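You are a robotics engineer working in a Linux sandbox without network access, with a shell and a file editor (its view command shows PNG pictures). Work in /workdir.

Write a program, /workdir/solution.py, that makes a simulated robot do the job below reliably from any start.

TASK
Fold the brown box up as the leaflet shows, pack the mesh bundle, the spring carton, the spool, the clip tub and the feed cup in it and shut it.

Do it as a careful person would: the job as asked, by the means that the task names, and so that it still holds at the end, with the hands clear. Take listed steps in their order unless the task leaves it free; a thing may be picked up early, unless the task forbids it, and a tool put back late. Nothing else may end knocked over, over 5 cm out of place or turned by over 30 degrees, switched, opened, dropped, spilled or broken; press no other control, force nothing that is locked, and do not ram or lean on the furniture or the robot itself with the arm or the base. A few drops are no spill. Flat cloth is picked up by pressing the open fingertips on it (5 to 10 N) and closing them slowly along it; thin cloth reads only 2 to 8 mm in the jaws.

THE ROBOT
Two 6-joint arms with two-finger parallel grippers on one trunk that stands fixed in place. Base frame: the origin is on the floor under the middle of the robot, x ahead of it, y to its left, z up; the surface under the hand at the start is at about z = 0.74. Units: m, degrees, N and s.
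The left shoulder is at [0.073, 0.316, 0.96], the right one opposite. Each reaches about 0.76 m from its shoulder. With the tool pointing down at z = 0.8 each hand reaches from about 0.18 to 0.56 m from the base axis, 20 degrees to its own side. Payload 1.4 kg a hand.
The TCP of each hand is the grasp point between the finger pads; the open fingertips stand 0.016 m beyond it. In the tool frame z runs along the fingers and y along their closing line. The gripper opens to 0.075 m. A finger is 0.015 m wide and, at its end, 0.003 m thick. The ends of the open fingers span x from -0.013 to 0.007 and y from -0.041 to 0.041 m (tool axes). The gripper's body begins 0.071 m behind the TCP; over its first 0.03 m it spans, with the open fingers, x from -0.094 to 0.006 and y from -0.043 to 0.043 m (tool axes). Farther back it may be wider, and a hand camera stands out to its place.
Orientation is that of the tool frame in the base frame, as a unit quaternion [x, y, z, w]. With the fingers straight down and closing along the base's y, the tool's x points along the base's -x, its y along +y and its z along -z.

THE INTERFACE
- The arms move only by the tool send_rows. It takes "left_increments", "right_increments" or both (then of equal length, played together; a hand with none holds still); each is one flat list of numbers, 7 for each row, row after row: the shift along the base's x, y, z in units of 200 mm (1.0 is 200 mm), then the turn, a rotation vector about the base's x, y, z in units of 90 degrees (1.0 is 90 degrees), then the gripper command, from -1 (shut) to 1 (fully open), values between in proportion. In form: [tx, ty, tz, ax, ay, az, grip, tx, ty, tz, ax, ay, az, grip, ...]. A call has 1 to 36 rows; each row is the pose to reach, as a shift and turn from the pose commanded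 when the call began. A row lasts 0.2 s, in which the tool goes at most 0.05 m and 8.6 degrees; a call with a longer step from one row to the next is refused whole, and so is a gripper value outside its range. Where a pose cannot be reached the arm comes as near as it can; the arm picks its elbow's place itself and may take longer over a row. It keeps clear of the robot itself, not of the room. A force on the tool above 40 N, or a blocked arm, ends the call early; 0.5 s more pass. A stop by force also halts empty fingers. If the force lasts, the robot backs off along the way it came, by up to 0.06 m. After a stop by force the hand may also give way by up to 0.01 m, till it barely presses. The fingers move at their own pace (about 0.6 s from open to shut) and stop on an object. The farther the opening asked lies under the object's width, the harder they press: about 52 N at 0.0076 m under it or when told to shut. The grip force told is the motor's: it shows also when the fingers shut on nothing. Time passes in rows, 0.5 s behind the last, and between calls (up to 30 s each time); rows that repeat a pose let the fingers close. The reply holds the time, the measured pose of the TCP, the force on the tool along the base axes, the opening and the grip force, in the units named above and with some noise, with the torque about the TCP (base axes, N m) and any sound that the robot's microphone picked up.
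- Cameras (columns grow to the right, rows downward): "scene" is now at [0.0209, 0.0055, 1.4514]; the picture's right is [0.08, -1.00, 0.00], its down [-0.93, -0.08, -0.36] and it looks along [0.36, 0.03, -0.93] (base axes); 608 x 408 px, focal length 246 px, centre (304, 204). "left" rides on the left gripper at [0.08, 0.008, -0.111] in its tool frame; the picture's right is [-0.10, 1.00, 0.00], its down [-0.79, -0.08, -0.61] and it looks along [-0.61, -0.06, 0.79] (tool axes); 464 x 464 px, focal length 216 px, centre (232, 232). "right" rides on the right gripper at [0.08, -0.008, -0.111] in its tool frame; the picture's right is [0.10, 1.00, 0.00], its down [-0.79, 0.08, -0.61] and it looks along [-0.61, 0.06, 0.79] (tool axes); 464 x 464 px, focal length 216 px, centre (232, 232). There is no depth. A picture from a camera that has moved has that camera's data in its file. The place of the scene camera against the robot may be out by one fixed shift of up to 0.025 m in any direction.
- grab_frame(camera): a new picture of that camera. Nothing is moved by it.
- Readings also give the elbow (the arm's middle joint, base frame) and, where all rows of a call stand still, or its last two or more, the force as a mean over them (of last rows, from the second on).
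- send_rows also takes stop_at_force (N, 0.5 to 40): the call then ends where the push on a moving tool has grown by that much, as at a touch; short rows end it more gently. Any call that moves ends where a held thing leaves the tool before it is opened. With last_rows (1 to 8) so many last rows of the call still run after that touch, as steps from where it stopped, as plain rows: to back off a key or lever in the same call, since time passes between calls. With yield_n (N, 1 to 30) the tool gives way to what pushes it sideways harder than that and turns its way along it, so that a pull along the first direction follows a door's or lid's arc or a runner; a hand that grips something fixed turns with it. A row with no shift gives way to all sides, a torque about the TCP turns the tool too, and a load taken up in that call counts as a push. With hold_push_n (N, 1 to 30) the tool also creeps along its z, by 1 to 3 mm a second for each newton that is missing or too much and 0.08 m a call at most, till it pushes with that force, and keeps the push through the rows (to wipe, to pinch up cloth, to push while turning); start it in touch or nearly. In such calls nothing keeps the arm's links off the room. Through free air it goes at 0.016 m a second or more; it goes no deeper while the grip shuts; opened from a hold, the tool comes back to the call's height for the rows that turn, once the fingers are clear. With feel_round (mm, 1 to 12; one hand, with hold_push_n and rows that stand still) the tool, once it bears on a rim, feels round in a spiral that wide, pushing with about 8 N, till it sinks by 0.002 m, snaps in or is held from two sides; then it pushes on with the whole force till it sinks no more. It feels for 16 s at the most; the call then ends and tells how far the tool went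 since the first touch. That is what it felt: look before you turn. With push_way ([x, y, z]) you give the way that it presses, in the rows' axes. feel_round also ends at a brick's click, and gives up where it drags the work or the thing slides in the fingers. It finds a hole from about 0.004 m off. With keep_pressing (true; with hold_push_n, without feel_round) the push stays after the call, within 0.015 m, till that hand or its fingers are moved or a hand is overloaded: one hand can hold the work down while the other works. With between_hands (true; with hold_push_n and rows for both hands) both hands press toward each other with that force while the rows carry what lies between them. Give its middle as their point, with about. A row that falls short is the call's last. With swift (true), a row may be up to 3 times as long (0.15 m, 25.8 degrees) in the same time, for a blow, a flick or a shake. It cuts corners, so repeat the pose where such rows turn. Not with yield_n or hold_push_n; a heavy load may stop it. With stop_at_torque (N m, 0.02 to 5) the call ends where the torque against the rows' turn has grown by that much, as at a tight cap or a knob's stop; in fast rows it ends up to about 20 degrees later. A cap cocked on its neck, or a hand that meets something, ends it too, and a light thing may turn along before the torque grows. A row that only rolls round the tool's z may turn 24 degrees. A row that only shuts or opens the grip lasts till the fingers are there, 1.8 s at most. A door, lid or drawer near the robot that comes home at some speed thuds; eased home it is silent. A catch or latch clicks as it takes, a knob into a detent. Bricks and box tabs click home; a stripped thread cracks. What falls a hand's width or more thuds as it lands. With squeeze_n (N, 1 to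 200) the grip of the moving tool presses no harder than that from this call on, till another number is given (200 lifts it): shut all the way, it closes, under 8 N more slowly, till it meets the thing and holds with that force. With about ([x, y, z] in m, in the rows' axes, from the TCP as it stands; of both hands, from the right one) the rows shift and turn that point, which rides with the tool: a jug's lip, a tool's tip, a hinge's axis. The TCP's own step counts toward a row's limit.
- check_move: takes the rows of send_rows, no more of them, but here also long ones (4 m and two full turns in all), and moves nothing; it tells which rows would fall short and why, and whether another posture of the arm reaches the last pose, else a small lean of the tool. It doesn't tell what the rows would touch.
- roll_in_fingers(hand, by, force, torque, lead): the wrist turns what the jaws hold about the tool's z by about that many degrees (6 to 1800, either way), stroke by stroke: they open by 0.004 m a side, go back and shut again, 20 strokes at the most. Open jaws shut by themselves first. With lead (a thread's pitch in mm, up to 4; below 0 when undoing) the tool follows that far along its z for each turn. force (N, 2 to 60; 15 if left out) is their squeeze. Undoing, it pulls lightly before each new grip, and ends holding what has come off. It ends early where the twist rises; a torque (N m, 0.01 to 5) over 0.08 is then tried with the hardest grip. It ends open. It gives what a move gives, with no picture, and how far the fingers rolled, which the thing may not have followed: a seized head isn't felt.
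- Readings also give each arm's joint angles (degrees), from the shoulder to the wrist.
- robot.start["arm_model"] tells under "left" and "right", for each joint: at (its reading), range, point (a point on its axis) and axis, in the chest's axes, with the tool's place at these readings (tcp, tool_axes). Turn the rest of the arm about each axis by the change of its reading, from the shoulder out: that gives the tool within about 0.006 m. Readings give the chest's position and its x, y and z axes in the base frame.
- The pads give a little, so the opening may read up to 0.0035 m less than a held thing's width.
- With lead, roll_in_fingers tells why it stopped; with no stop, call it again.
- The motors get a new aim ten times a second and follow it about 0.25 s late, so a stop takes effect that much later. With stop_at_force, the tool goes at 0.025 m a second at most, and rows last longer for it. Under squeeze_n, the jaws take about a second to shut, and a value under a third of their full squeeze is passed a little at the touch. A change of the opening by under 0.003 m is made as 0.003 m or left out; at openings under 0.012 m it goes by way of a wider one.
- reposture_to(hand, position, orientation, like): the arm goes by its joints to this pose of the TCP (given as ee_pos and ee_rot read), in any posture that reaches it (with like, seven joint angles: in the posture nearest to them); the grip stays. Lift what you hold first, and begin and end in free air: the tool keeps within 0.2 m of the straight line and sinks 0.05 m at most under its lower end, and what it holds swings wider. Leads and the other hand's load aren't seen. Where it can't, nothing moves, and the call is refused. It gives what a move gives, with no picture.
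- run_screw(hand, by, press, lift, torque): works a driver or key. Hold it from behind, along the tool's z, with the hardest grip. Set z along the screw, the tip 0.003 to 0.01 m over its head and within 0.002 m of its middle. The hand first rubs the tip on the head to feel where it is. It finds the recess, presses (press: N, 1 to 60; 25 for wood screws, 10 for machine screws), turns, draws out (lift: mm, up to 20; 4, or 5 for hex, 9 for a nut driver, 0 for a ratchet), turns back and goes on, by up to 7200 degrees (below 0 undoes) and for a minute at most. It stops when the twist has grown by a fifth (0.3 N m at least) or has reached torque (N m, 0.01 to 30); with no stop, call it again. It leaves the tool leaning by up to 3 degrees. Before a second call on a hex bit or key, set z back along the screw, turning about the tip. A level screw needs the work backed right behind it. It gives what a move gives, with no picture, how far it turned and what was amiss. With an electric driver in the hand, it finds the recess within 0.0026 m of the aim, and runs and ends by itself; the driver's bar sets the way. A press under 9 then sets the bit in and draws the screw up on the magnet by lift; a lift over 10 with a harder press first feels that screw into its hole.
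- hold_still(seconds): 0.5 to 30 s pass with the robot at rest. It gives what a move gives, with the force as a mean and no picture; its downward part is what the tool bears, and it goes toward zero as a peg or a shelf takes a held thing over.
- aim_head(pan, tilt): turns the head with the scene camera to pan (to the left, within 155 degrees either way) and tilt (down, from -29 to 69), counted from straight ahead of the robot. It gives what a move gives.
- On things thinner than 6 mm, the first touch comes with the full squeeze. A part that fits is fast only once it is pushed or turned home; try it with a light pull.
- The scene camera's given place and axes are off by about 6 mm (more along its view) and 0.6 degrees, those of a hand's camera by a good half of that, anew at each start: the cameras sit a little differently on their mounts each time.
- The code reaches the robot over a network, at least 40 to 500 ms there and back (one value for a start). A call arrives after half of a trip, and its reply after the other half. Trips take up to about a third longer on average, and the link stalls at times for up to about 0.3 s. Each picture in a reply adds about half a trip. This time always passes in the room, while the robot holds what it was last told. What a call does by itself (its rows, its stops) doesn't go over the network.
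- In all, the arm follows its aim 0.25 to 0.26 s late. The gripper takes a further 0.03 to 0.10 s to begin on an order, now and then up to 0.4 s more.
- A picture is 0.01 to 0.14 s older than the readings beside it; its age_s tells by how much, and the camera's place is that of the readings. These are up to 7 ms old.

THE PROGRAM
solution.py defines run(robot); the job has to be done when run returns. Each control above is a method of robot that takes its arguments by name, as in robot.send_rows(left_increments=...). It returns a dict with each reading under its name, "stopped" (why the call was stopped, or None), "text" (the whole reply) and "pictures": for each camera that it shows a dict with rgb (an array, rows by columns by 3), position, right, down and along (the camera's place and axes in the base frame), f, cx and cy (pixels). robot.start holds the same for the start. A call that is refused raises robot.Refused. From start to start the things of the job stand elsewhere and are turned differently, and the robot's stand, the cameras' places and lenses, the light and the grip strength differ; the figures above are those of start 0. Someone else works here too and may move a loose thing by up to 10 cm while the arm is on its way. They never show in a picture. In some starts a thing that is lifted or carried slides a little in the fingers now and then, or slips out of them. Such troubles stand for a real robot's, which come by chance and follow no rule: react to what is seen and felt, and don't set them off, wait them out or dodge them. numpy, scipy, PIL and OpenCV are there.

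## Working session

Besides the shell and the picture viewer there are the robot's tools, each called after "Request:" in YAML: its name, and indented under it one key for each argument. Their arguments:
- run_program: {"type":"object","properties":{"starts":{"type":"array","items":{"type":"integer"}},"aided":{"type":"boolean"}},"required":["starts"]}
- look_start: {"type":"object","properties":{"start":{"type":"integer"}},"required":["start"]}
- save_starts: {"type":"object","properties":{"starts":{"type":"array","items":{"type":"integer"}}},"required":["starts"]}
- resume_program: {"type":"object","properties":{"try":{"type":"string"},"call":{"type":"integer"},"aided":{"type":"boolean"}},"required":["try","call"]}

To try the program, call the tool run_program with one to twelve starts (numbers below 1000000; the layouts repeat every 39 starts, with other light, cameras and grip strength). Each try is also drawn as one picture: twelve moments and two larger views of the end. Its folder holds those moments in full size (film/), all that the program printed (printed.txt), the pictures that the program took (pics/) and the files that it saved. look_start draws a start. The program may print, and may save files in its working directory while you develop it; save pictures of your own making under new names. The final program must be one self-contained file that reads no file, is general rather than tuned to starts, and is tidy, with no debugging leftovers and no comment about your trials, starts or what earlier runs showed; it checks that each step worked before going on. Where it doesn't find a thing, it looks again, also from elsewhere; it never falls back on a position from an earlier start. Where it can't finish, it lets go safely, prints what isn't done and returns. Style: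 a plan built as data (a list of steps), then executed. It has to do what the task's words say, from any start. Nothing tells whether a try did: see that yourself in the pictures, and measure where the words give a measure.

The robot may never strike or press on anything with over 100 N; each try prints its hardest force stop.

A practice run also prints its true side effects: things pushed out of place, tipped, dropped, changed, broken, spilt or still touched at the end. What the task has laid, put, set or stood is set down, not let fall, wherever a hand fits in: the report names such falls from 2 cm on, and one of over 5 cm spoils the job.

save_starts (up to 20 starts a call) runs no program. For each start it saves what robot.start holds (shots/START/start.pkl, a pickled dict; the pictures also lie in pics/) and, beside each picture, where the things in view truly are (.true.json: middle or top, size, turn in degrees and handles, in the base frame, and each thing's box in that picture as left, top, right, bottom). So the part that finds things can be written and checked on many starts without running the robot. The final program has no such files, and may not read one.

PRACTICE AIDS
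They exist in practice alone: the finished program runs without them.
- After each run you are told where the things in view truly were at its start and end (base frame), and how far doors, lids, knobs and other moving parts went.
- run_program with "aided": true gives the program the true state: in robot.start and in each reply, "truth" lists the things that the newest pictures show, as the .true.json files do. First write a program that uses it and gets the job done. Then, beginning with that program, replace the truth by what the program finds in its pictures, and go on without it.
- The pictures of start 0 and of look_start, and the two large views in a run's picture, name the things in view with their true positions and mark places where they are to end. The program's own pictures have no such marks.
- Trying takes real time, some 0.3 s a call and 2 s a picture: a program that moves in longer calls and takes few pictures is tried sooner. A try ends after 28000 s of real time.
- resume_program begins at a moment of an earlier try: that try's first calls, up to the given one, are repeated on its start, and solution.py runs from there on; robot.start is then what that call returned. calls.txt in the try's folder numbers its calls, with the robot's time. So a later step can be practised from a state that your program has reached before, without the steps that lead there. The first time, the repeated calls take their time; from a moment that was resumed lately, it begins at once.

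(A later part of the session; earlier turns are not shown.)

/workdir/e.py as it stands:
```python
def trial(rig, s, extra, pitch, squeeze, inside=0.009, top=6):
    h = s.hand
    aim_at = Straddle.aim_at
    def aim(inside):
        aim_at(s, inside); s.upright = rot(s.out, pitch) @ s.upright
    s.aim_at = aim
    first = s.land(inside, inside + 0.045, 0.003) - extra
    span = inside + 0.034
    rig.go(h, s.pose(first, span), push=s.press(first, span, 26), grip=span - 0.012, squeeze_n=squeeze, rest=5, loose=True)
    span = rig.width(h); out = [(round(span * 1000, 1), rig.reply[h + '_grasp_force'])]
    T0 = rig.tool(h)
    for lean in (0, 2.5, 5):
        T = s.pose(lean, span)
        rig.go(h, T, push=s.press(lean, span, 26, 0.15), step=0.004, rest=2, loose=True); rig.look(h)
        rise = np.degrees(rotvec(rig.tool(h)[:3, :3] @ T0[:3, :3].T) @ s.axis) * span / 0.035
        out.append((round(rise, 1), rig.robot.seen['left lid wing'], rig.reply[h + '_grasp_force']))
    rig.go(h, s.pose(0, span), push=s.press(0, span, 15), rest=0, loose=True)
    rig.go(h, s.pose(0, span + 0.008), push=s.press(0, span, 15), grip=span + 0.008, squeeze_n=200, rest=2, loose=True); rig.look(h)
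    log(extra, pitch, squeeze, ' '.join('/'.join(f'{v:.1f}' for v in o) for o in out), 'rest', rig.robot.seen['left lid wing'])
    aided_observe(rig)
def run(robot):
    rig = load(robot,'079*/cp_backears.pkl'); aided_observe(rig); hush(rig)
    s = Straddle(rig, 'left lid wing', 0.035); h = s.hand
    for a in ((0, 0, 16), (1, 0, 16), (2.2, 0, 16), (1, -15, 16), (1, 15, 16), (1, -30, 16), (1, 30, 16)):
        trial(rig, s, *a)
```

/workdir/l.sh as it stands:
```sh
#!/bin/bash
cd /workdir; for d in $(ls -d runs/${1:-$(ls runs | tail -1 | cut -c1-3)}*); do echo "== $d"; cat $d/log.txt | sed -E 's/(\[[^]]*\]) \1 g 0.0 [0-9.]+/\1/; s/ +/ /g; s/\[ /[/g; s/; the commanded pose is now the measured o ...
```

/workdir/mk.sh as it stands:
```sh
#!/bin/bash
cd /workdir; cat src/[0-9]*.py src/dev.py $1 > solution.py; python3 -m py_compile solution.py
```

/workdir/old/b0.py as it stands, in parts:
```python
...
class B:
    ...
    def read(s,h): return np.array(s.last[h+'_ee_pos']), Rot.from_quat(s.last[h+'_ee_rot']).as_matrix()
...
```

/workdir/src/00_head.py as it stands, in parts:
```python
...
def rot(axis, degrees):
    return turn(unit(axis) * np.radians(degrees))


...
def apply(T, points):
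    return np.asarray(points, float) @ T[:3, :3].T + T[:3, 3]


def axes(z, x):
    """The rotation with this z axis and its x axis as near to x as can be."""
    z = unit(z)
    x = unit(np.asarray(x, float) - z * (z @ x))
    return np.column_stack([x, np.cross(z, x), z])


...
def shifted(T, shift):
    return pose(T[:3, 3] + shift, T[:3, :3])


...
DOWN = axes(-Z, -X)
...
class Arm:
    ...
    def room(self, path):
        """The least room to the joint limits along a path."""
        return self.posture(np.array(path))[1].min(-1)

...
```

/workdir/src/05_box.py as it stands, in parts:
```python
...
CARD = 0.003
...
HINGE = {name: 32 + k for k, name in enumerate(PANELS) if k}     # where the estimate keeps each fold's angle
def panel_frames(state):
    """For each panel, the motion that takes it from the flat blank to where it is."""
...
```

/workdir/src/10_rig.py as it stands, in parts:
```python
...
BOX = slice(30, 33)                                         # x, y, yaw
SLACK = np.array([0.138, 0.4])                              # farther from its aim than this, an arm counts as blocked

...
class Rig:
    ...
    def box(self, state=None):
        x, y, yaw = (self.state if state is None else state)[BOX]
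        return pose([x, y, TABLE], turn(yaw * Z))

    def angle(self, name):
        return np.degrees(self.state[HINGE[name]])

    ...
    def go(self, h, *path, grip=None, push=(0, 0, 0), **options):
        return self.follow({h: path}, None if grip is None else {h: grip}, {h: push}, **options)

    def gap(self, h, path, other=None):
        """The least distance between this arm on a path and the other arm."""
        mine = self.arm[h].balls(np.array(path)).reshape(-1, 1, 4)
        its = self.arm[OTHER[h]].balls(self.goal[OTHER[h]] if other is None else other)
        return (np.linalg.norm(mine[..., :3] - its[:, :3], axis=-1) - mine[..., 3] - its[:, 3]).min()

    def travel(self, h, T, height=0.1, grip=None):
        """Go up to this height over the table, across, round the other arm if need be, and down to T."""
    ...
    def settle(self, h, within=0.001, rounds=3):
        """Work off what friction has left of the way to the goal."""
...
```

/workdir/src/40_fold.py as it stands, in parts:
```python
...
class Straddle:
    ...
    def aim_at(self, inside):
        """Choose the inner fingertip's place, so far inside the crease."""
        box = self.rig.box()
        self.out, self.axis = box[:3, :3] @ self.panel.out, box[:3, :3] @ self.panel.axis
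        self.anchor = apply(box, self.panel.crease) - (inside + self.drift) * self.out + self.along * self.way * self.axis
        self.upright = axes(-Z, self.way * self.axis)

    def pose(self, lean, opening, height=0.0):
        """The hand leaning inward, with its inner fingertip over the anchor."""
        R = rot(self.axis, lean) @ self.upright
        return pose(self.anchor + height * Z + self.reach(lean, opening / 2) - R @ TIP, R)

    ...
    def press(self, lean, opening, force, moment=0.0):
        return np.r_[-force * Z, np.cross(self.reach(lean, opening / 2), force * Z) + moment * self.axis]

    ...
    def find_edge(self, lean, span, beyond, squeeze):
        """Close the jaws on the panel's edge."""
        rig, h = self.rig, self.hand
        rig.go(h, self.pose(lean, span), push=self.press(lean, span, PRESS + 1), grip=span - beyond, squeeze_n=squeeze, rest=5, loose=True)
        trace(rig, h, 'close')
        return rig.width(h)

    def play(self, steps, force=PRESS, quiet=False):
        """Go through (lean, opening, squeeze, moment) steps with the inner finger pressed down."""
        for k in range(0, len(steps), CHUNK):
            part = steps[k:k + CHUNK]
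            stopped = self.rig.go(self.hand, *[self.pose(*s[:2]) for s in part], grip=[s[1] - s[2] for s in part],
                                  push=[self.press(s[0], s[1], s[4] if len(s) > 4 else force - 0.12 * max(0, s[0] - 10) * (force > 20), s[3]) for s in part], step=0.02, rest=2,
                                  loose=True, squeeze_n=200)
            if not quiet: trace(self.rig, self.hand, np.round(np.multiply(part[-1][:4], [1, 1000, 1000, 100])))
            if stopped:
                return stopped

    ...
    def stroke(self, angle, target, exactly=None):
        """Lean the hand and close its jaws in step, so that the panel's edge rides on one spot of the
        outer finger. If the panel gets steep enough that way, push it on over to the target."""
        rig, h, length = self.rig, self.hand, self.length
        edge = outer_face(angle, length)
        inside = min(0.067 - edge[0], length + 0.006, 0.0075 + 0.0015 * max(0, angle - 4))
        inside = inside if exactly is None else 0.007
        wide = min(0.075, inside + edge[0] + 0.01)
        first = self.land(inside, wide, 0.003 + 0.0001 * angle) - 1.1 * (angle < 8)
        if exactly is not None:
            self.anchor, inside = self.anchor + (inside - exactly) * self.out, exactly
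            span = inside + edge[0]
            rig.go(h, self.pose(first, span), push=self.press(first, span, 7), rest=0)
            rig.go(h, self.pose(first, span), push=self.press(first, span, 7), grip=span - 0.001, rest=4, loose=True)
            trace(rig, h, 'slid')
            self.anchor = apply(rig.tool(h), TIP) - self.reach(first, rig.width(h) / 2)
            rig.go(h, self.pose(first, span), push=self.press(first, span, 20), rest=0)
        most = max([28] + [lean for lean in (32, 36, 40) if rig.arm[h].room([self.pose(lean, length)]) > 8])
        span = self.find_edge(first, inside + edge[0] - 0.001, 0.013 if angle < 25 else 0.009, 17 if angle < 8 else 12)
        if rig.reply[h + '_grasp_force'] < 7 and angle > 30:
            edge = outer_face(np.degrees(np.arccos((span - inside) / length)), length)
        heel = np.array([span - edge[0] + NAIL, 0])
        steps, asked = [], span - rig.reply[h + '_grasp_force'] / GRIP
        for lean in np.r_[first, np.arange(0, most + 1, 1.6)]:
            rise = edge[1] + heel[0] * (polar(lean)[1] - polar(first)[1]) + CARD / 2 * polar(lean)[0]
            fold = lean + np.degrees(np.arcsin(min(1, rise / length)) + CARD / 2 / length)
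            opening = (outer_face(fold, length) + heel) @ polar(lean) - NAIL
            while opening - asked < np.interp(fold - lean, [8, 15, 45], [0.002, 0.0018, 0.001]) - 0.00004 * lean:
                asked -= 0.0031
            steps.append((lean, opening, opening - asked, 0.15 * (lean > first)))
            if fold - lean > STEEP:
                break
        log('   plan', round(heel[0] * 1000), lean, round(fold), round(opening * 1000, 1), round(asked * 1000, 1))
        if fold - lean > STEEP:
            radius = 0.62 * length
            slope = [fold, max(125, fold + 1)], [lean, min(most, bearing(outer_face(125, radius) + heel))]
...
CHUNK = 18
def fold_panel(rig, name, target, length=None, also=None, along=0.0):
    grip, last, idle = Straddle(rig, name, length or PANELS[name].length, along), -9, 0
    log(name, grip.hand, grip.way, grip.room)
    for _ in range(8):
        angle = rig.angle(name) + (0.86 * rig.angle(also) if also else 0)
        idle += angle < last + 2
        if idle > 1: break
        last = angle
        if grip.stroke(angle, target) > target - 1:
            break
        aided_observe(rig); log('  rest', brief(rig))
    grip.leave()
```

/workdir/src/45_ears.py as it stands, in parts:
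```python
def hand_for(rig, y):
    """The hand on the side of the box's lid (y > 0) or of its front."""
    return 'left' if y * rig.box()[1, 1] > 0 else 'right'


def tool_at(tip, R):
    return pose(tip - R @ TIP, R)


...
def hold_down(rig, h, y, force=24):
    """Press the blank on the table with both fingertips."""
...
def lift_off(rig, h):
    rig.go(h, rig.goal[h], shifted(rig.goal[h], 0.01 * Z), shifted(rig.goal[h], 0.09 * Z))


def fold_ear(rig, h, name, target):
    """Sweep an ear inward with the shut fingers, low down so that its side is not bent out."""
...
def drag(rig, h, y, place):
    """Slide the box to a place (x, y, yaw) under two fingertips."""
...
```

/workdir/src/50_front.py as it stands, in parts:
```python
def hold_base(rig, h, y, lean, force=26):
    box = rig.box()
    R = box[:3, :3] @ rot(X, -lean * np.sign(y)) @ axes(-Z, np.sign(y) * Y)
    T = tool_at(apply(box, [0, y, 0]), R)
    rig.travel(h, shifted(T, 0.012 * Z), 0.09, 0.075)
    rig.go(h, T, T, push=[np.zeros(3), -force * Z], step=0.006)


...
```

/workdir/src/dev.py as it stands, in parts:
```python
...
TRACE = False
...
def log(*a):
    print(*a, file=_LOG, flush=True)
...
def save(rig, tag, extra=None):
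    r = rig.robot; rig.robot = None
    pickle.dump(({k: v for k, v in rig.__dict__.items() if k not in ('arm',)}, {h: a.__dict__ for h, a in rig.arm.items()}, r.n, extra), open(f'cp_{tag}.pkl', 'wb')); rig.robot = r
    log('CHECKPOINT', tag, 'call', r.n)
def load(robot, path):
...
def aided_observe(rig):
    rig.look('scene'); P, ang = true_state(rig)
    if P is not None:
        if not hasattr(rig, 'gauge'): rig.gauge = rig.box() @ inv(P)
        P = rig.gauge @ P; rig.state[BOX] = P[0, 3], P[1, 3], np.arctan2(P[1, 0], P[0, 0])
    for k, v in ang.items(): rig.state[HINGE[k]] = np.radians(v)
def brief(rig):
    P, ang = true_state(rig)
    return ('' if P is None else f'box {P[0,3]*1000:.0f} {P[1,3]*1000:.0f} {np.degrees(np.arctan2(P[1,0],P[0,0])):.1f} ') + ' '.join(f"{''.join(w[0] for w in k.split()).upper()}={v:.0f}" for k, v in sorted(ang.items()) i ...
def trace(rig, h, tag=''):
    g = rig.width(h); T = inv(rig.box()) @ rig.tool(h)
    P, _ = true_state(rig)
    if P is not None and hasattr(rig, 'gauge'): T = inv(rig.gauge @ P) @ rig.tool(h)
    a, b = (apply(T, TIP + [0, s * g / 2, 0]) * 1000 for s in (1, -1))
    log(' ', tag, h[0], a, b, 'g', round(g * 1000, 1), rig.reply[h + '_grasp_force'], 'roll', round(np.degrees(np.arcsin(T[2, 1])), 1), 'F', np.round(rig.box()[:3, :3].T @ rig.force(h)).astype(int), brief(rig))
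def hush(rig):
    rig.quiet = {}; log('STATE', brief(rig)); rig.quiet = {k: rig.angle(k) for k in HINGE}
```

Request:
resume_program:
  try: "079_start25"
  call: 452
  aided: true

```text
start 25: the program ran to its end; ended at 983 s after 166 calls; force stops 1, the hardest at 52 N; side effects: spares lid is still touched; spares left dust is still touched; picture: runs/083_start25/film.png
truly, at the start (base frame, m): brown box middle [0.378, 0.141, 0.741], turned -178.0 degrees; mesh bundle middle [0.301, 0.398, 0.75], turned -98.0 degrees; brown box inside top [0.379, 0.139, 0.743], turned -178.0 degrees; spring carton middle [0.365, -0.343, 0.753], turned -99.0 degrees; spool middle [0.402, 0.428, 0.752], turned 62.0 degrees; clip tub middle [0.54, 0.387, 0.754], turned -44.0 degrees; feed cup middle [0.518, -0.258, 0.755], turned 28.0 degrees; brown box wall top middle [0.375, 0.274, 0.741], turned to -0.0 degrees (shut 90.0, open 0.0); brown box inner wall middle [0.374, 0.299, 0.741], turned to 0.0 degrees (shut 90.0, open 0.0); brown box front wall middle [0.376, 0.249, 0.741], turned to -0.0 degrees (shut 90.0, open 0.0); brown box right front ear middle [0.263, 0.248, 0.741], turned to -0.0 degrees (shut 90.0, open 0.0); brown box right side middle [0.265, 0.138, 0.741], turned to 0.0 degrees (shut 90.0, open 0.0); brown box left front ear middle [0.488, 0.254, 0.741], turned to -0.0 degrees (shut 90.0, open 0.0); brown box left side middle [0.492, 0.144, 0.741], turned to 0.0 degrees (shut 90.0, open 0.0); brown box lid flap middle [0.387, -0.169, 0.741], turned to 0.0 degrees (shut 90.0, open 0.0); brown box back wall middle [0.381, 0.033, 0.741], turned to -0.0 degrees (shut 90.0, open 0.0)
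truly, at the end (base frame, m): brown box middle [0.398, 0.132, 0.742], turned 178.0 degrees; mesh bundle middle [0.301, 0.398, 0.75], turned -98.0 degrees; brown box inside top [0.398, 0.13, 0.743], turned 178.0 degrees; spring carton middle [0.365, -0.343, 0.753], turned -99.0 degrees; clip tub middle [0.54, 0.387, 0.754], turned -44.0 degrees; feed cup middle [0.518, -0.258, 0.755], turned 28.0 degrees; brown box left lid wing middle [0.494, -0.086, 0.742], turned to 1.3 degrees (shut 90.0, open 0.0); brown box left back ear middle [0.487, 0.021, 0.763], turned to -1.1 degrees (shut 90.0, open 0.0); brown box lid middle [0.39, -0.079, 0.741], turned to 0.1 degrees (shut 90.0, open 0.0); brown box lid flap middle [0.387, -0.161, 0.759], turned to 89.2 degrees (shut 90.0, open 0.0); brown box back wall middle [0.394, 0.024, 0.742], turned to -0.1 degrees (shut 90.0, open 0.0); brown box wall top middle [0.401, 0.215, 0.785], turned to 79.4 degrees (shut 90.0, open 0.0); brown box front wall middle [0.401, 0.219, 0.763], turned to 89.4 degrees (shut 90.0, open 0.0); brown box inner wall middle [0.401, 0.212, 0.765], turned to 99.4 degrees (shut 90.0, open 0.0); brown box right lid wing middle [0.299, -0.079, 0.757], turned to 74.5 degrees (shut 90.0, open 0.0); brown box right side middle [0.306, 0.135, 0.763], turned to 88.5 degrees (shut 90.0, open 0.0)
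truly, parts that move: brown box wall top turns from 90 (shut) to 0 (open) degrees: -0 at the start, -0 to 79.7 on the way, 79.4 at the end; brown box inner wall turns from 90 (shut) to 0 (open) degrees: 0 at the start, 0 to 99.4 on the way, 99.4 at the end; brown box front wall turns from 90 (shut) to 0 (open) degrees: -0 at the start, -0 to 89.4 on the way, 89.4 at the end; brown box right front ear turns from 90 (shut) to 0 (open) degrees: -0 at the start, -0 to 89.5 on the way, 89.5 at the end; brown box right side turns from 90 (shut) to 0 (open) degrees: 0 at the start, 0 to 88.6 on the way, 88.5 at the end; brown box left front ear turns from 90 (shut) to 0 (open) degrees: -0 at the start, -0 to -0 on the way, -0 at the end; brown box left side turns from 90 (shut) to 0 (open) degrees: 0 at the start, 0 to 88.6 on the way, 88.6 at the end; brown box lid flap turns from 90 (shut) to 0 (open) degrees: 0 at the start, 0 to 89.3 on the way, 89.2 at the end
```

```bash
cd /workdir && ./l.sh
```

```text
== runs/083_start25
STATE box 397 138 180.0 FW=89 IW=99 LFE=90 LS=89 LF=89 RBE=87 RFE=90 RLW=75 RS=89 WT=80
0 0 16 40.6/14.7 3.8/4.5/14.4 6.7/7.6/14.0 9.3/10.4/12.1 rest 1.1
1 0 16 41.9/14.2 4.4/5.9/13.3 7.5/9.2/12.6 10.3/12.3/11.7 rest 0.8
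 ! 501 send_rows ['stopped in row 4 (right hand): the force on the tool passed its limit at 52 N (the readings are from after the stop)'] 
2.2 0 16 42.9/13.7 -2.5/1.1/0.0 4.8/4.8/10.7 8.6/7.6/11.5 rest 0.8
1 -15 16 41.3/13.3 4.0/0.4/0.0 6.3/0.4/0.0 9.2/0.4/0.0 rest 0.4
1 15 16 42.2/11.3 4.3/5.1/10.0 7.2/8.2/9.9 10.1/10.9/15.3 rest 0.9
1 -30 16 31.7/0.0 4.6/0.3/0.0 6.3/0.3/0.2 9.0/0.3/0.0 rest 0.3
1 30 16 41.9/13.4 4.6/5.5/13.1 7.6/8.5/12.1 10.1/10.3/11.4 rest 1.3
18:40
```

```bash
cd /workdir && cat > /tmp/ed.py <<'E'
s=open('/workdir/e.py').read()
s=s.replace("for lean in (0, 2.5, 5):","for lean in (0, 4, 7, 10, 13, 16, 20, 24, 28):")
s=s.replace("push=s.press(first, span, 26), grip","push=s.press(first, span, 28), grip").replace("s.press(lean, span, 26, 0.15)","s.press(lean, span, 27 - 0.1 * lean, 0.2 * min(1, (lean + 4) / 10))")
s=s.replace("((0, 0, 16), (1, 0, 16), (2.2, 0, 16), (1, -15, 16), (1, 15, 16), (1, -30, 16), (1, 30, 16))","((0.5, 4, 23),)")
open('/workdir/e.py','w').write(s)
E
python3 /tmp/ed.py; ./mk.sh e.py
```

```text
(no output)
```

Request:
resume_program:
  try: "079_start25"
  call: 452
  aided: true

```text
start 25: the program ran to its end; ended at 806 s after 30 calls; force stops 0; side effects: spares lid is still touched; spares left dust is still touched; picture: runs/084_start25/film.png
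truly, at the start (base frame, m): brown box middle [0.378, 0.141, 0.741], turned -178.0 degrees; mesh bundle middle [0.301, 0.398, 0.75], turned -98.0 degrees; brown box inside top [0.379, 0.139, 0.743], turned -178.0 degrees; spring carton middle [0.365, -0.343, 0.753], turned -99.0 degrees; spool middle [0.402, 0.428, 0.752], turned 62.0 degrees; clip tub middle [0.54, 0.387, 0.754], turned -44.0 degrees; feed cup middle [0.518, -0.258, 0.755], turned 28.0 degrees; brown box wall top middle [0.375, 0.274, 0.741], turned to -0.0 degrees (shut 90.0, open 0.0); brown box inner wall middle [0.374, 0.299, 0.741], turned to 0.0 degrees (shut 90.0, open 0.0); brown box front wall middle [0.376, 0.249, 0.741], turned to -0.0 degrees (shut 90.0, open 0.0); brown box right front ear middle [0.263, 0.248, 0.741], turned to -0.0 degrees (shut 90.0, open 0.0); brown box right side middle [0.265, 0.138, 0.741], turned to 0.0 degrees (shut 90.0, open 0.0); brown box left front ear middle [0.488, 0.254, 0.741], turned to -0.0 degrees (shut 90.0, open 0.0); brown box left side middle [0.492, 0.144, 0.741], turned to 0.0 degrees (shut 90.0, open 0.0); brown box lid flap middle [0.387, -0.169, 0.741], turned to 0.0 degrees (shut 90.0, open 0.0); brown box back wall middle [0.381, 0.033, 0.741], turned to -0.0 degrees (shut 90.0, open 0.0)
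truly, at the end (base frame, m): brown box middle [0.398, 0.138, 0.742], turned -180.0 degrees; mesh bundle middle [0.301, 0.398, 0.75], turned -98.0 degrees; brown box inside top [0.398, 0.136, 0.743], turned -180.0 degrees; spring carton middle [0.365, -0.343, 0.753], turned -99.0 degrees; clip tub middle [0.54, 0.387, 0.754], turned -44.0 degrees; feed cup middle [0.518, -0.258, 0.755], turned 28.0 degrees; brown box left lid wing middle [0.502, -0.076, 0.743], turned to 4.6 degrees (shut 90.0, open 0.0); brown box left back ear middle [0.49, 0.03, 0.763], turned to -0.6 degrees (shut 90.0, open 0.0); brown box lid middle [0.398, -0.073, 0.741], turned to 0.1 degrees (shut 90.0, open 0.0); brown box lid flap middle [0.398, -0.155, 0.759], turned to 89.3 degrees (shut 90.0, open 0.0); brown box back wall middle [0.398, 0.03, 0.742], turned to -0.1 degrees (shut 90.0, open 0.0); brown box wall top middle [0.398, 0.221, 0.785], turned to 79.7 degrees (shut 90.0, open 0.0); brown box front wall middle [0.398, 0.225, 0.763], turned to 89.4 degrees (shut 90.0, open 0.0); brown box inner wall middle [0.398, 0.218, 0.765], turned to 99.2 degrees (shut 90.0, open 0.0); brown box right lid wing middle [0.307, -0.076, 0.757], turned to 74.6 degrees (shut 90.0, open 0.0); brown box right side middle [0.306, 0.138, 0.763], turned to 88.6 degrees (shut 90.0, open 0.0)
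truly, parts that move: brown box wall top turns from 90 (shut) to 0 (open) degrees: -0 at the start, -0 to 79.7 on the way, 79.7 at the end; brown box inner wall turns from 90 (shut) to 0 (open) degrees: 0 at the start, 0 to 99.2 on the way, 99.2 at the end; brown box front wall turns from 90 (shut) to 0 (open) degrees: -0 at the start, -0 to 89.4 on the way, 89.4 at the end; brown box right front ear turns from 90 (shut) to 0 (open) degrees: -0 at the start, -0 to 89.5 on the way, 89.5 at the end; brown box right side turns from 90 (shut) to 0 (open) degrees: 0 at the start, 0 to 88.6 on the way, 88.6 at the end; brown box left front ear turns from 90 (shut) to 0 (open) degrees: -0 at the start, -0 to -0 on the way, -0 at the end; brown box left side turns from 90 (shut) to 0 (open) degrees: 0 at the start, 0 to 88.6 on the way, 88.6 at the end; brown box lid flap turns from 90 (shut) to 0 (open) degrees: 0 at the start, 0 to 89.3 on the way, 89.3 at the end
```

```bash
cd /workdir && ./l.sh
```

```text
== runs/084_start25
STATE box 397 138 180.0 FW=89 IW=99 LFE=90 LS=89 LF=89 RBE=87 RFE=90 RLW=75 RS=89 WT=80
0.5 4 23 44.2/18.7 3.7/4.7/20.9 8.8/10.2/18.8 12.5/14.0/20.2 17.8/15.6/15.4 21.2/18.2/14.5 24.8/21.1/12.7 29.3/5.2/0.1 34.7/5.2/0.1 39.0/5.2/0.2 rest 4.6
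18:41
```

```bash
cd /workdir
cat > /tmp/ed.py <<'E'
s=open('/workdir/src/40_fold.py').read()
s=s.replace("17 if angle < 8 else 12)","23 if angle < 25 else 12)")
s=s.replace("self.upright = axes(-Z, self.way * self.axis)","self.upright = axes(-Z, self.way * self.axis) @ rot(Y, -4)")
s=s.replace("- 1.1 * (angle < 8)","- 0.6 * (angle < 4)")
s=s.replace("PRESS + 1), grip","PRESS + 3), grip").replace("force - 0.12 * max(0, s[0] - 10) * (force > 20)","force + (2 - 0.13 * s[0]) * (force > 20)")
open('/workdir/src/40_fold.py','w').write(s)
E
python3 /tmp/ed.py; cat > e.py <<'E'
def run(robot):
    global TRACE, CHUNK
    rig = load(robot,'079*/cp_backears.pkl'); aided_observe(rig); hush(rig); CHUNK = 12
    h, o = 'left', 'right'
    global aided_observe
    fold_panel(rig, 'left lid wing', 125); aided_observe(rig); log(brief(rig))
    hold_down(rig, o, 0.25); aided_observe(rig); log(brief(rig))
    fold_ear(rig, h, 'left back ear', 160); aided_observe(rig); log(brief(rig))
    lift_off(rig, o)
    save(rig, 'wings')
E
sed -i '/global aided_observe/d' e.py
sed -i "s/        aided_observe(rig); log('  rest', brief(rig))/        rig.look(grip.hand); aided_observe(rig); log('  rest', brief(rig))/" src/40_fold.py
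./mk.sh e.py
```

```text
(no output)
```

Request:
resume_program:
  try: "079_start25"
  call: 452
  aided: true

```text
start 25: the program ran to its end; ended at 897 s after 68 calls; force stops 0; side effects: spares lid is still touched; spares left side is still touched; spares left back ear is still touched; picture: runs/085_start25/film.png
truly, at the start (base frame, m): brown box middle [0.378, 0.141, 0.741], turned -178.0 degrees; mesh bundle middle [0.301, 0.398, 0.75], turned -98.0 degrees; brown box inside top [0.379, 0.139, 0.743], turned -178.0 degrees; spring carton middle [0.365, -0.343, 0.753], turned -99.0 degrees; spool middle [0.402, 0.428, 0.752], turned 62.0 degrees; clip tub middle [0.54, 0.387, 0.754], turned -44.0 degrees; feed cup middle [0.518, -0.258, 0.755], turned 28.0 degrees; brown box wall top middle [0.375, 0.274, 0.741], turned to -0.0 degrees (shut 90.0, open 0.0); brown box inner wall middle [0.374, 0.299, 0.741], turned to 0.0 degrees (shut 90.0, open 0.0); brown box front wall middle [0.376, 0.249, 0.741], turned to -0.0 degrees (shut 90.0, open 0.0); brown box right front ear middle [0.263, 0.248, 0.741], turned to -0.0 degrees (shut 90.0, open 0.0); brown box right side middle [0.265, 0.138, 0.741], turned to 0.0 degrees (shut 90.0, open 0.0); brown box left front ear middle [0.488, 0.254, 0.741], turned to -0.0 degrees (shut 90.0, open 0.0); brown box left side middle [0.492, 0.144, 0.741], turned to 0.0 degrees (shut 90.0, open 0.0); brown box lid flap middle [0.387, -0.169, 0.741], turned to 0.0 degrees (shut 90.0, open 0.0); brown box back wall middle [0.381, 0.033, 0.741], turned to -0.0 degrees (shut 90.0, open 0.0)
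truly, at the end (base frame, m): brown box middle [0.383, 0.145, 0.742], turned 177.0 degrees; mesh bundle middle [0.301, 0.398, 0.75], turned -98.0 degrees; brown box inside top [0.383, 0.143, 0.744], turned 177.0 degrees; spring carton middle [0.365, -0.343, 0.753], turned -99.0 degrees; spool middle [0.402, 0.428, 0.752], turned 62.0 degrees; clip tub middle [0.54, 0.387, 0.754], turned -44.0 degrees; feed cup middle [0.518, -0.258, 0.755], turned 28.0 degrees; brown box left back ear middle [0.467, 0.033, 0.764], turned to 2.8 degrees (shut 90.0, open 0.0); brown box lid middle [0.373, -0.066, 0.741], turned to 1.3 degrees (shut 90.0, open 0.0); brown box lid flap middle [0.369, -0.148, 0.759], turned to 89.2 degrees (shut 90.0, open 0.0); brown box right lid wing middle [0.281, -0.065, 0.757], turned to 74.5 degrees (shut 90.0, open 0.0); brown box back wall middle [0.378, 0.036, 0.742], turned to -1.7 degrees (shut 90.0, open 0.0); brown box left lid wing middle [0.47, -0.074, 0.754], turned to 49.8 degrees (shut 90.0, open 0.0); brown box left side middle [0.474, 0.14, 0.764], turned to 91.8 degrees (shut 90.0, open 0.0); brown box right back ear middle [0.311, 0.064, 0.765], turned to 87.1 degrees (shut 90.0, open 0.0); brown box inner wall middle [0.387, 0.224, 0.765], turned to 99.5 degrees (shut 90.0, open 0.0)
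truly, parts that move: brown box wall top turns from 90 (shut) to 0 (open) degrees: -0 at the start, -0 to 79.7 on the way, 79.6 at the end; brown box inner wall turns from 90 (shut) to 0 (open) degrees: 0 at the start, 0 to 99.5 on the way, 99.5 at the end; brown box front wall turns from 90 (shut) to 0 (open) degrees: -0 at the start, -0 to 89.4 on the way, 89.4 at the end; brown box right front ear turns from 90 (shut) to 0 (open) degrees: -0 at the start, -0 to -0 on the way, -0 at the end; brown box right side turns from 90 (shut) to 0 (open) degrees: 0 at the start, 0 to 88.6 on the way, 88.5 at the end; brown box left front ear turns from 90 (shut) to 0 (open) degrees: -0 at the start, -0 to -0 on the way, -0 at the end; brown box left side turns from 90 (shut) to 0 (open) degrees: 0 at the start, 0 to 91.8 on the way, 91.8 at the end; brown box lid flap turns from 90 (shut) to 0 (open) degrees: 0 at the start, 0 to 89.3 on the way, 89.2 at the end
```

```bash
cd /workdir && ./l.sh
```

```text
== runs/085_start25
STATE box 397 138 180.0 FW=89 IW=99 LFE=90 LS=89 LF=89 RBE=87 RFE=90 RLW=75 RS=89 WT=80
left lid wing right 1 30.249358124876856
 close r [-77.2 217.3 -7. ] [-120. 218. -9.5] g 42.9 20.1 3.3 F [-2 -1 25] box 399 138 -179.8 
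 plan 10 40.0 52 39.1 38.6
 [16. 42. 3. 15.] r [-74.2 216.3 -5. ] [-114.4 216.9 5.8] g 41.6 13.1 -15.0 F [-3 -1 22] box 399 138 -179.8 LLW=24
 [35. 40. 1. 15.] r [-72.4 216.9 -4.5] [-103.7 217.5 16.7] g 37.8 0.1 -34.0 F [0 -1 21] box 399 138 -179.8 LLW=11
 [40. 39. 0. 15.] r [-72.1 216.5 -4.4] [-101.5 217. 19.3] g 37.8 0.1 -38.9 F [-1 -1 19] box 399 138 -179.8 LLW=11
 rest box 399 138 -179.8 LLW=11
 close r [-71.8 216.1 -6.4] [-120.3 216.2 -8.9] g 48.6 19.2 2.9 F [-1 -1 25] box 400 137 -179.8 LLW=11
 plan 16 40.0 70 40.3 38.3
 [16. 46. 2. 15.] r [-68.4 214.7 -5.1] [-112.2 214.8 6.9] g 45.4 4.1 -15.4 F [-3 -1 24] box 400 137 -179.8 LLW=38
 [35. 42. 0. 15.] r [-66.2 215. -4.7] [-99.4 215.2 17.7] g 40.0 0.1 -34.1 F [-1 0 22] box 400 137 -179.8 LLW=16
 [40. 40. 2. 15.] r [-66.1 215.2 -4.6] [-96.9 214.9 20.4] g 39.7 0.2 -39.2 F [1 0 21] box 400 137 -179.8 LLW=16
 rest box 400 137 -179.8 LLW=16
 close r [-72.9 215.8 -6. ] [-120.3 216.2 -7. ] g 47.4 12.4 1.3 F [1 1 25] box 401 137 -179.8 LLW=18
 plan 16 40.0 74 38.4 38.6
 [16. 45. 3. 15.] r [-69. 215.5 -5. ] [-109.7 215.8 7.6] g 42.6 2.9 -17.2 F [-3 0 22] box 401 137 -179.8 LLW=46
 ! 488 send_rows ['stopped in row 14 (right hand): the arm was blocked (hand on something outside)'] 
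 [35. 40. 1. 15.] r [-80.5 215.3 3.5] [-110.4 216.2 27. ] g 38.1 0.2 -38.1 F [0 0 2] box 400 138 179.8 LLW=26
 rest box 399 139 179.8 LLW=26
 close r [-53.6 215.6 -5.3] [-118.8 214.4 -7.8] g 65.3 8.7 2.2 F [2 1 26] box 398 139 179.0 LLW=26
 plan 36 25.6 89 46.1 44.8
 [16. 56. 2. 15.] r [-53.5 215.7 -4.2] [-105.4 215.4 10.1] g 53.8 0.7 -15.4 F [-2 -1 23] box 398 139 179.2 LLW=59
 [29. 39. 0. 12.] r [-58.7 215.4 -3.7] [-93.3 215.5 16.5] g 40.0 4.8 -30.2 F [-2 -1 20] box 398 139 179.2 LLW=81
 ! 504 send_rows ['stopped in row 11 (right hand): the arm was blocked (hand on something outside)'] 
 [35. 27. 0. 12.] r [-86.6 212.2 5.4] [-107.4 212.1 22. ] g 26.6 1.8 -38.7 F [-1 0 2] box 394 141 177.0 LLW=71
box 390 144 176.0 LLW=50
box 390 144 176.0 LLW=50
 rooms [-54. -68.1 -35.8 -75.7 -31. -75.7 -26.3 -68.1 -45.4 -54. -59.6 -35.8 -32.2 -14.5]
 ! 517 send_rows ['left hand out of reach, approached as far as the arm can: row 2 (row 2: the arm would meet the other arm; short by 0.015 m and 2.0 degrees)'] | None
 ! 518 send_rows ['left hand out of reach, approached as far as the arm can: row 1 (row 1: the arm would meet the other arm; short by 0.024 m and 6.0 degrees)'] | None
box 383 145 177.1 BW=-2 LBE=3 LLW=50 LS=92
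 ! 520 send_rows ['right hand out of reach, approached as far as the arm can: row 1 (row 1: the arm would meet the other arm; short by 0.007 m and 1.0 degrees)'] | None
CHECKPOINT wings call 520
18:43
```

```bash
cd /workdir && python3 - <<'E'
import json,glob
seen={}
for f in glob.glob('/workdir/shots/*/pics/000_*.true.json'):
    t=json.load(open(f))
    for x in (t if isinstance(t,list) else t.get('things',t)):
        if 'brown' in x['name'] and x['name'] not in seen: seen[x['name']]=x
for k,v in seen.items(): print(k, {a:b for a,b in v.items() if a not in('name','box','centre','axis','pivot','moves','now')})
E
cat > /tmp/ed.py <<'E'
s=open('/workdir/src/40_fold.py').read()
s=s.replace("[0.002, 0.0018, 0.001]","[0.0028, 0.0023, 0.001]")
open('/workdir/src/40_fold.py','w').write(s)
s=open('/workdir/src/10_rig.py').read()
s=s.replace("[0.138, 0.4]","[0.125, 0.38]")
open('/workdir/src/10_rig.py','w').write(s)
E
python3 /tmp/ed.py; cat > e.py <<'E'
def run(robot):
    global TRACE, CHUNK
    rig = load(robot,'079*/cp_backears.pkl'); aided_observe(rig); hush(rig); CHUNK = 12
    h, o = 'left', 'right'
    drag(rig, o, 0.2, np.array([0.35, 0.09, np.pi])); aided_observe(rig); log(brief(rig))
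    fold_panel(rig, 'left lid wing', 150); aided_observe(rig); log(brief(rig))
    hold_base(rig, h, -0.03, 25); aided_observe(rig); log(brief(rig))
    fold_ear(rig, o, 'left back ear', 160); aided_observe(rig); log(brief(rig))
    T = rig.goal[h]; rig.go(h, T, shifted(T, -0.07 * T[:3, 2])); rig.travel(h, pose([0.27, 0.3, 0.88], DOWN))
    save(rig, 'wings')
E
./mk.sh e.py
```

```text
brown box {'size': [0.183, 0.173, 0.003], 'yaw': 159.0, 'tilt': 0, 'foot_top_z': [0.74, 0.743]}
brown box inside {'top': [0.312, -0.08, 0.743], 'size': [0.156, 0.136], 'yaw': 159.0}
brown box left back ear {'handles': [[0.364, -0.233, 0.741]], 'shut_open': [90.0, 0.0]}
brown box inner wall {'handles': [[0.374, 0.081, 0.741]], 'shut_open': [90.0, 0.0]}
brown box back wall {'shut_open': [90.0, 0.0]}
brown box right front ear {'handles': [[0.258, 0.084, 0.741]], 'shut_open': [90.0, 0.0]}
brown box wall top {'shut_open': [90.0, 0.0]}
brown box front wall {'shut_open': [90.0, 0.0]}
brown box left side {'shut_open': [90.0, 0.0]}
brown box left lid wing {'handles': [[0.338, -0.328, 0.741]], 'shut_open': [90.0, 0.0]}
brown box lid {'shut_open': [90.0, 0.0]}
brown box right lid wing {'handles': [[0.415, -0.059, 0.741]], 'shut_open': [90.0, 0.0]}
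brown box right side {'shut_open': [90.0, 0.0]}
brown box right back ear {'handles': [[0.416, 0.039, 0.741]], 'shut_open': [90.0, 0.0]}
brown box lid flap {'handles': [[0.534, -0.15, 0.741]], 'shut_open': [90.0, 0.0]}
brown box left front ear {'handles': [[0.246, -0.224, 0.741]], 'shut_open': [90.0, 0.0]}
```

Request:
resume_program:
  try: "079_start25"
  call: 452
  aided: true

```text
start 25: the program ran to its end; ended at 926 s after 78 calls; force stops 0; side effects: spares left back ear is still touched; picture: runs/086_start25/film.png
truly, at the start (base frame, m): brown box middle [0.378, 0.141, 0.741], turned -178.0 degrees; mesh bundle middle [0.301, 0.398, 0.75], turned -98.0 degrees; brown box inside top [0.379, 0.139, 0.743], turned -178.0 degrees; spring carton middle [0.365, -0.343, 0.753], turned -99.0 degrees; spool middle [0.402, 0.428, 0.752], turned 62.0 degrees; clip tub middle [0.54, 0.387, 0.754], turned -44.0 degrees; feed cup middle [0.518, -0.258, 0.755], turned 28.0 degrees; brown box wall top middle [0.375, 0.274, 0.741], turned to -0.0 degrees (shut 90.0, open 0.0); brown box inner wall middle [0.374, 0.299, 0.741], turned to 0.0 degrees (shut 90.0, open 0.0); brown box front wall middle [0.376, 0.249, 0.741], turned to -0.0 degrees (shut 90.0, open 0.0); brown box right front ear middle [0.263, 0.248, 0.741], turned to -0.0 degrees (shut 90.0, open 0.0); brown box right side middle [0.265, 0.138, 0.741], turned to 0.0 degrees (shut 90.0, open 0.0); brown box left front ear middle [0.488, 0.254, 0.741], turned to -0.0 degrees (shut 90.0, open 0.0); brown box left side middle [0.492, 0.144, 0.741], turned to 0.0 degrees (shut 90.0, open 0.0); brown box lid flap middle [0.387, -0.169, 0.741], turned to 0.0 degrees (shut 90.0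, open 0.0); brown box back wall middle [0.381, 0.033, 0.741], turned to -0.0 degrees (shut 90.0, open 0.0)
truly, at the end (base frame, m): brown box middle [0.37, 0.129, 0.742], turned -174.0 degrees; mesh bundle middle [0.301, 0.398, 0.75], turned -98.0 degrees; brown box inside top [0.37, 0.127, 0.743], turned -174.0 degrees; spring carton middle [0.365, -0.343, 0.753], turned -99.0 degrees; clip tub middle [0.54, 0.387, 0.754], turned -44.0 degrees; feed cup middle [0.518, -0.258, 0.755], turned 28.0 degrees; brown box left back ear middle [0.446, 0.055, 0.764], turned to 93.3 degrees (shut 90.0, open 0.0); brown box back wall middle [0.382, 0.021, 0.742], turned to -0.0 degrees (shut 90.0, open 0.0); brown box left side middle [0.462, 0.139, 0.763], turned to 88.5 degrees (shut 90.0, open 0.0); brown box right back ear middle [0.312, 0.038, 0.764], turned to 87.0 degrees (shut 90.0, open 0.0); brown box left lid wing middle [0.485, -0.074, 0.757], turned to 72.6 degrees (shut 90.0, open 0.0); brown box lid middle [0.393, -0.081, 0.741], turned to 0.0 degrees (shut 90.0, open 0.0); brown box wall top middle [0.361, 0.212, 0.785], turned to 79.5 degrees (shut 90.0, open 0.0); brown box right side middle [0.279, 0.119, 0.763], turned to 88.5 degrees (shut 90.0, open 0.0); brown box front wall middle [0.361, 0.215, 0.763], turned to 89.4 degrees (shut 90.0, open 0.0); brown box inner wall middle [0.362, 0.208, 0.765], turned to 99.4 degrees (shut 90.0, open 0.0)
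truly, parts that move: brown box wall top turns from 90 (shut) to 0 (open) degrees: -0 at the start, -0 to 79.7 on the way, 79.5 at the end; brown box inner wall turns from 90 (shut) to 0 (open) degrees: 0 at the start, 0 to 99.4 on the way, 99.4 at the end; brown box front wall turns from 90 (shut) to 0 (open) degrees: -0 at the start, -0 to 89.4 on the way, 89.4 at the end; brown box right front ear turns from 90 (shut) to 0 (open) degrees: -0 at the start, -0 to 89.5 on the way, 89.5 at the end; brown box right side turns from 90 (shut) to 0 (open) degrees: 0 at the start, 0 to 88.6 on the way, 88.5 at the end; brown box left front ear turns from 90 (shut) to 0 (open) degrees: -0 at the start, -0 to -0 on the way, -0 at the end; brown box left side turns from 90 (shut) to 0 (open) degrees: 0 at the start, 0 to 88.6 on the way, 88.5 at the end; brown box lid flap turns from 90 (shut) to 0 (open) degrees: 0 at the start, 0 to 89.3 on the way, 89.2 at the end
```

```bash
cd /workdir && ./l.sh
```

```text
== runs/086_start25
STATE box 397 138 180.0 FW=89 IW=99 LFE=90 LS=89 LF=89 RBE=87 RFE=90 RLW=75 RS=89 WT=80
box 362 99 178.8 
left lid wing right 1 44.390811382063916
 close r [-77.7 216.2 -5.1] [-120.5 216.3 -7.6] g 42.9 20.8 3.3 F [-1 -1 27] box 364 98 179.0 
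 plan 10 40.0 52 39.0 35.4
 [16. 42. 4. 15.] r [-74.7 215.8 -3.2] [-114.5 215.9 8. ] g 41.3 12.6 -15.7 F [-1 0 23] box 364 98 179.0 LLW=25
 [35. 40. 1. 15.] r [-72.8 215.9 -3. ] [-103.9 216. 18.4] g 37.8 0.1 -34.6 F [-1 0 21] box 364 98 179.0 LLW=10
 [40. 39. 4. 15.] r [-73. 215.7 -2.4] [-99. 215.4 18.8] g 33.6 0.0 -39.1 F [1 0 21] box 364 98 179.0 LLW=10
 rest box 364 98 179.0 LLW=10
 close r [-71.1 216.4 -4.4] [-121.2 217. -6.5] g 50.2 20.5 2.4 F [-1 0 25] box 365 98 179.0 LLW=10
 plan 18 40.0 71 41.1 39.6
 [16. 48. 2. 15.] r [-67.7 215.2 -3. ] [-113. 215.7 9.6] g 47.0 4.1 -15.5 F [-2 0 24] box 365 98 179.0 LLW=38
 [35. 43. 3. 15.] r [-68.2 215.5 -2.6] [-101.9 216. 20.8] g 41.0 0.1 -34.8 F [-1 0 20] box 365 98 179.0 LLW=16
 [40. 41. 1. 15.] r [-68.4 215. -2.3] [-100. 215.3 23.8] g 41.0 0.0 -39.6 F [-1 0 21] box 365 98 179.0 LLW=16
 rest box 365 98 179.0 LLW=16
 close r [-68.9 213.4 -3.9] [-120.1 213.5 -5.5] g 51.2 12.5 1.8 F [3 2 26] box 366 98 179.0 LLW=17
 plan 20 40.0 80 39.4 39.2
 [16. 48. 2. 15.] r [-65.9 213.5 -3. ] [-110.2 213.6 10.1] g 46.1 1.0 -16.5 F [-2 0 21] box 366 98 179.0 LLW=46
 [35. 41. 2. 15.] r [-69. 213.4 -2.4] [-101.1 213.7 20.5] g 39.4 2.0 -35.6 F [-5 -1 17] box 365 99 178.8 LLW=59
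 [40. 39. 0. 15.] r [-69. 212.8 -2.4] [-98.4 213. 22.6] g 38.7 0.0 -40.4 F [-3 0 19] box 365 99 178.8 LLW=64
 rest box 365 99 178.8 LLW=31
 close r [-51.5 213.1 -3.2] [-116.5 213. -5.4] g 65.0 7.5 2.0 F [-2 0 27] box 365 99 178.8 LLW=31
 plan 37 19.200000000000003 80 49.7 47.9
 [16. 53. 2. 15.] r [-50.2 213.1 -2.2] [-98.8 213.5 11.6] g 50.6 0.5 -15.9 F [-3 0 23] box 365 99 178.8 LLW=73
 [34. 27. 0. 12.] r [-50.3 213. -2. ] [-73. 213.2 13. ] g 27.2 0.2 -33.4 F [-2 0 21] box 365 99 178.8 LLW=120
 [30. 19. 0. 12.] r [-53.6 212.1 -0.9] [-69.3 212.1 8.4] g 18.2 1.2 -30.6 F [0 0 18] box 365 99 178.8 LLW=138
box 365 99 178.8 LLW=73
box 365 99 178.7 LLW=73
 rooms [-13.8 -21.5 -39.6 -38.9 -61.7 -55.3 -42. -66.2 -14.9 -70.1 -22.7 -66.2 -31.4 -52.3]
 ! 526 send_rows ['right hand out of reach, approached as far as the arm can: row 1 (row 1: joint 6 at its end (1 is at the shoulder); short by 0.014 m and 3.0 degrees)'] | None
 ! 527 send_rows ['right hand out of reach, approached as far as the arm can: row 2 (row 2: the arm would meet the other arm; short by 0.006 m and 2.0 degrees)'] | None
box 365 99 178.3 LBE=130 LLW=73
CHECKPOINT wings call 530
18:46
```

```bash
cd /workdir && cat > src/60_lid.py <<'E'


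class Lid:
    def __init__(self, rig):
        self.rig, self.hand, self.box = rig, hand_for(rig, 1), rig.box()
        self.out, self.axis = self.box[:3, 1], self.box[:3, 0]
        self.upright = axes(-Z, -np.sign(self.axis[0]) * self.axis)

    def frames(self, *angles):
        state = self.rig.state.copy()
        state[[HINGE[n] for n in ('back wall', 'lid', 'lid flap')]] = np.radians(angles)
        return panel_frames(state)

    def tool(self, tip, lean):
        return tool_at(tip, rot(self.axis, lean) @ self.upright)

    def lift(self, target=42):
        rig, h = self.rig, self.hand
        path = [self.tool(apply(self.frames(wall, 0, 90)['lid flap'], [0, 0.305, CARD / 2]), wall) for wall in np.linspace(0, target, 8)]
        log('room', rig.arm[h].room(path), rig.gap(h, path))
        rig.travel(h, shifted(path[0], 0.04 * Z), 0.1, 0.03)
        rig.go(h, path[0], step=0.012); rig.settle(h)
        rig.go(h, path[0], grip=0.0, rest=4)
        rig.go(h, *path[1:], step=0.015, rest=2); trace(rig, h, 'up')
        rig.go(h, *path[-2:-5:-1], step=0.015, rest=0)
        rig.go(h, path[3], grip=0.03, rest=3)
        rig.go(h, shifted(path[3], -0.05 * path[3][:3, 2]))

    def behind(self, wall, lid, along, lean, off=0.003):
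        return self.tool(apply(self.frames(wall, lid, 90)['lid'], [0, 0.1297 + along, -off]), lean)

    def stand(self, target=22):
        rig, h, first = self.rig, self.hand, self.rig.angle('back wall')
        path = [self.behind(wall, lid, 0.138, np.interp(wall + lid, [40, 90], [-62, -45])) for wall, lid in
                [(w, 0) for w in np.linspace(first - 6, 90, 10)] + [(90, target / 2), (90, target)]]
        log('room', rig.arm[h].room(path), rig.gap(h, path))
        rig.travel(h, shifted(path[0], 0.05 * self.out), 0.14, 0.0)
        rig.go(h, *path, step=0.02, rest=2); trace(rig, h, 'stood')
        rig.go(h, *path[-2:2:-1], shifted(path[3], 0.05 * self.out), step=0.02)
E
cat > e.py <<'E'
def run(robot):
    global TRACE, CHUNK
    rig = load(robot,'086*/cp_wings.pkl'); aided_observe(rig); hush(rig); CHUNK = 12
    h, o = 'left', 'right'
    rig.go(o, shifted(rig.tool(o), 0.07 * Z)); rig.travel(o, pose([0.27, -0.2, 0.88], DOWN)); aided_observe(rig); log(brief(rig))
    drag(rig, o, 0.2, np.array([0.365, 0.11, np.pi])); aided_observe(rig); log(brief(rig))
    hold_base(rig, h, -0.03, 25); aided_observe(rig); log(brief(rig))
    lid = Lid(rig); lid.lift(); aided_observe(rig); log(brief(rig))
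    lid = Lid(rig); lid.stand(); aided_observe(rig); log(brief(rig))
    save(rig, 'stood')
E
./mk.sh e.py
```

```text
(no output)
```

Request:
resume_program:
  try: "086_start25"
  call: 530
  aided: true

```text
start 25: the program ran to its end; ended at 998 s after 34 calls; force stops 3, the hardest at 40 N; side effects: none; picture: runs/087_start25/film.png
truly, at the start (base frame, m): brown box middle [0.378, 0.141, 0.741], turned -178.0 degrees; mesh bundle middle [0.301, 0.398, 0.75], turned -98.0 degrees; brown box inside top [0.379, 0.139, 0.743], turned -178.0 degrees; spring carton middle [0.365, -0.343, 0.753], turned -99.0 degrees; spool middle [0.402, 0.428, 0.752], turned 62.0 degrees; clip tub middle [0.54, 0.387, 0.754], turned -44.0 degrees; feed cup middle [0.518, -0.258, 0.755], turned 28.0 degrees; brown box wall top middle [0.375, 0.274, 0.741], turned to -0.0 degrees (shut 90.0, open 0.0); brown box inner wall middle [0.374, 0.299, 0.741], turned to 0.0 degrees (shut 90.0, open 0.0); brown box front wall middle [0.376, 0.249, 0.741], turned to -0.0 degrees (shut 90.0, open 0.0); brown box right front ear middle [0.263, 0.248, 0.741], turned to -0.0 degrees (shut 90.0, open 0.0); brown box right side middle [0.265, 0.138, 0.741], turned to 0.0 degrees (shut 90.0, open 0.0); brown box left front ear middle [0.488, 0.254, 0.741], turned to -0.0 degrees (shut 90.0, open 0.0); brown box left side middle [0.492, 0.144, 0.741], turned to 0.0 degrees (shut 90.0, open 0.0); brown box lid flap middle [0.387, -0.169, 0.741], turned to 0.0 degrees (shut 90.0, open 0.0); brown box back wall middle [0.381, 0.033, 0.741], turned to -0.0 degrees (shut 90.0, open 0.0)
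truly, at the end (base frame, m): brown box middle [0.357, 0.152, 0.742], turned -176.0 degrees; mesh bundle middle [0.301, 0.398, 0.75], turned -98.0 degrees; brown box inside top [0.357, 0.151, 0.743], turned -176.0 degrees; spring carton middle [0.365, -0.343, 0.753], turned -99.0 degrees; spool middle [0.402, 0.428, 0.752], turned 62.0 degrees; clip tub middle [0.54, 0.387, 0.754], turned -44.0 degrees; feed cup middle [0.518, -0.258, 0.755], turned 28.0 degrees; brown box lid flap middle [0.378, -0.122, 0.821], turned to 81.8 degrees (shut 90.0, open 0.0); brown box inner wall middle [0.351, 0.232, 0.765], turned to 99.6 degrees (shut 90.0, open 0.0); brown box front wall middle [0.351, 0.239, 0.763], turned to 89.4 degrees (shut 90.0, open 0.0); brown box wall top middle [0.351, 0.236, 0.785], turned to 79.3 degrees (shut 90.0, open 0.0); brown box right side middle [0.265, 0.146, 0.763], turned to 88.5 degrees (shut 90.0, open 0.0); brown box right front ear middle [0.286, 0.231, 0.764], turned to 89.5 degrees (shut 90.0, open 0.0); brown box left side middle [0.449, 0.159, 0.763], turned to 88.4 degrees (shut 90.0, open 0.0); brown box right back ear middle [0.296, 0.063, 0.764], turned to 86.5 degrees (shut 90.0, open 0.0); brown box back wall middle [0.365, 0.044, 0.742], turned to -0.6 degrees (shut 90.0, open 0.0)
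truly, parts that move: brown box wall top turns from 90 (shut) to 0 (open) degrees: -0 at the start, -0 to 79.7 on the way, 79.3 at the end; brown box inner wall turns from 90 (shut) to 0 (open) degrees: 0 at the start, 0 to 99.6 on the way, 99.6 at the end; brown box front wall turns from 90 (shut) to 0 (open) degrees: -0 at the start, -0 to 89.4 on the way, 89.4 at the end; brown box right front ear turns from 90 (shut) to 0 (open) degrees: -0 at the start, -0 to 89.5 on the way, 89.5 at the end; brown box right side turns from 90 (shut) to 0 (open) degrees: 0 at the start, 0 to 88.6 on the way, 88.5 at the end; brown box left front ear turns from 90 (shut) to 0 (open) degrees: -0 at the start, -0 to -0 on the way, -0 at the end; brown box left side turns from 90 (shut) to 0 (open) degrees: 0 at the start, 0 to 88.6 on the way, 88.4 at the end; brown box lid flap turns from 90 (shut) to 0 (open) degrees: 0 at the start, 0 to 90.7 on the way, 81.8 at the end
```

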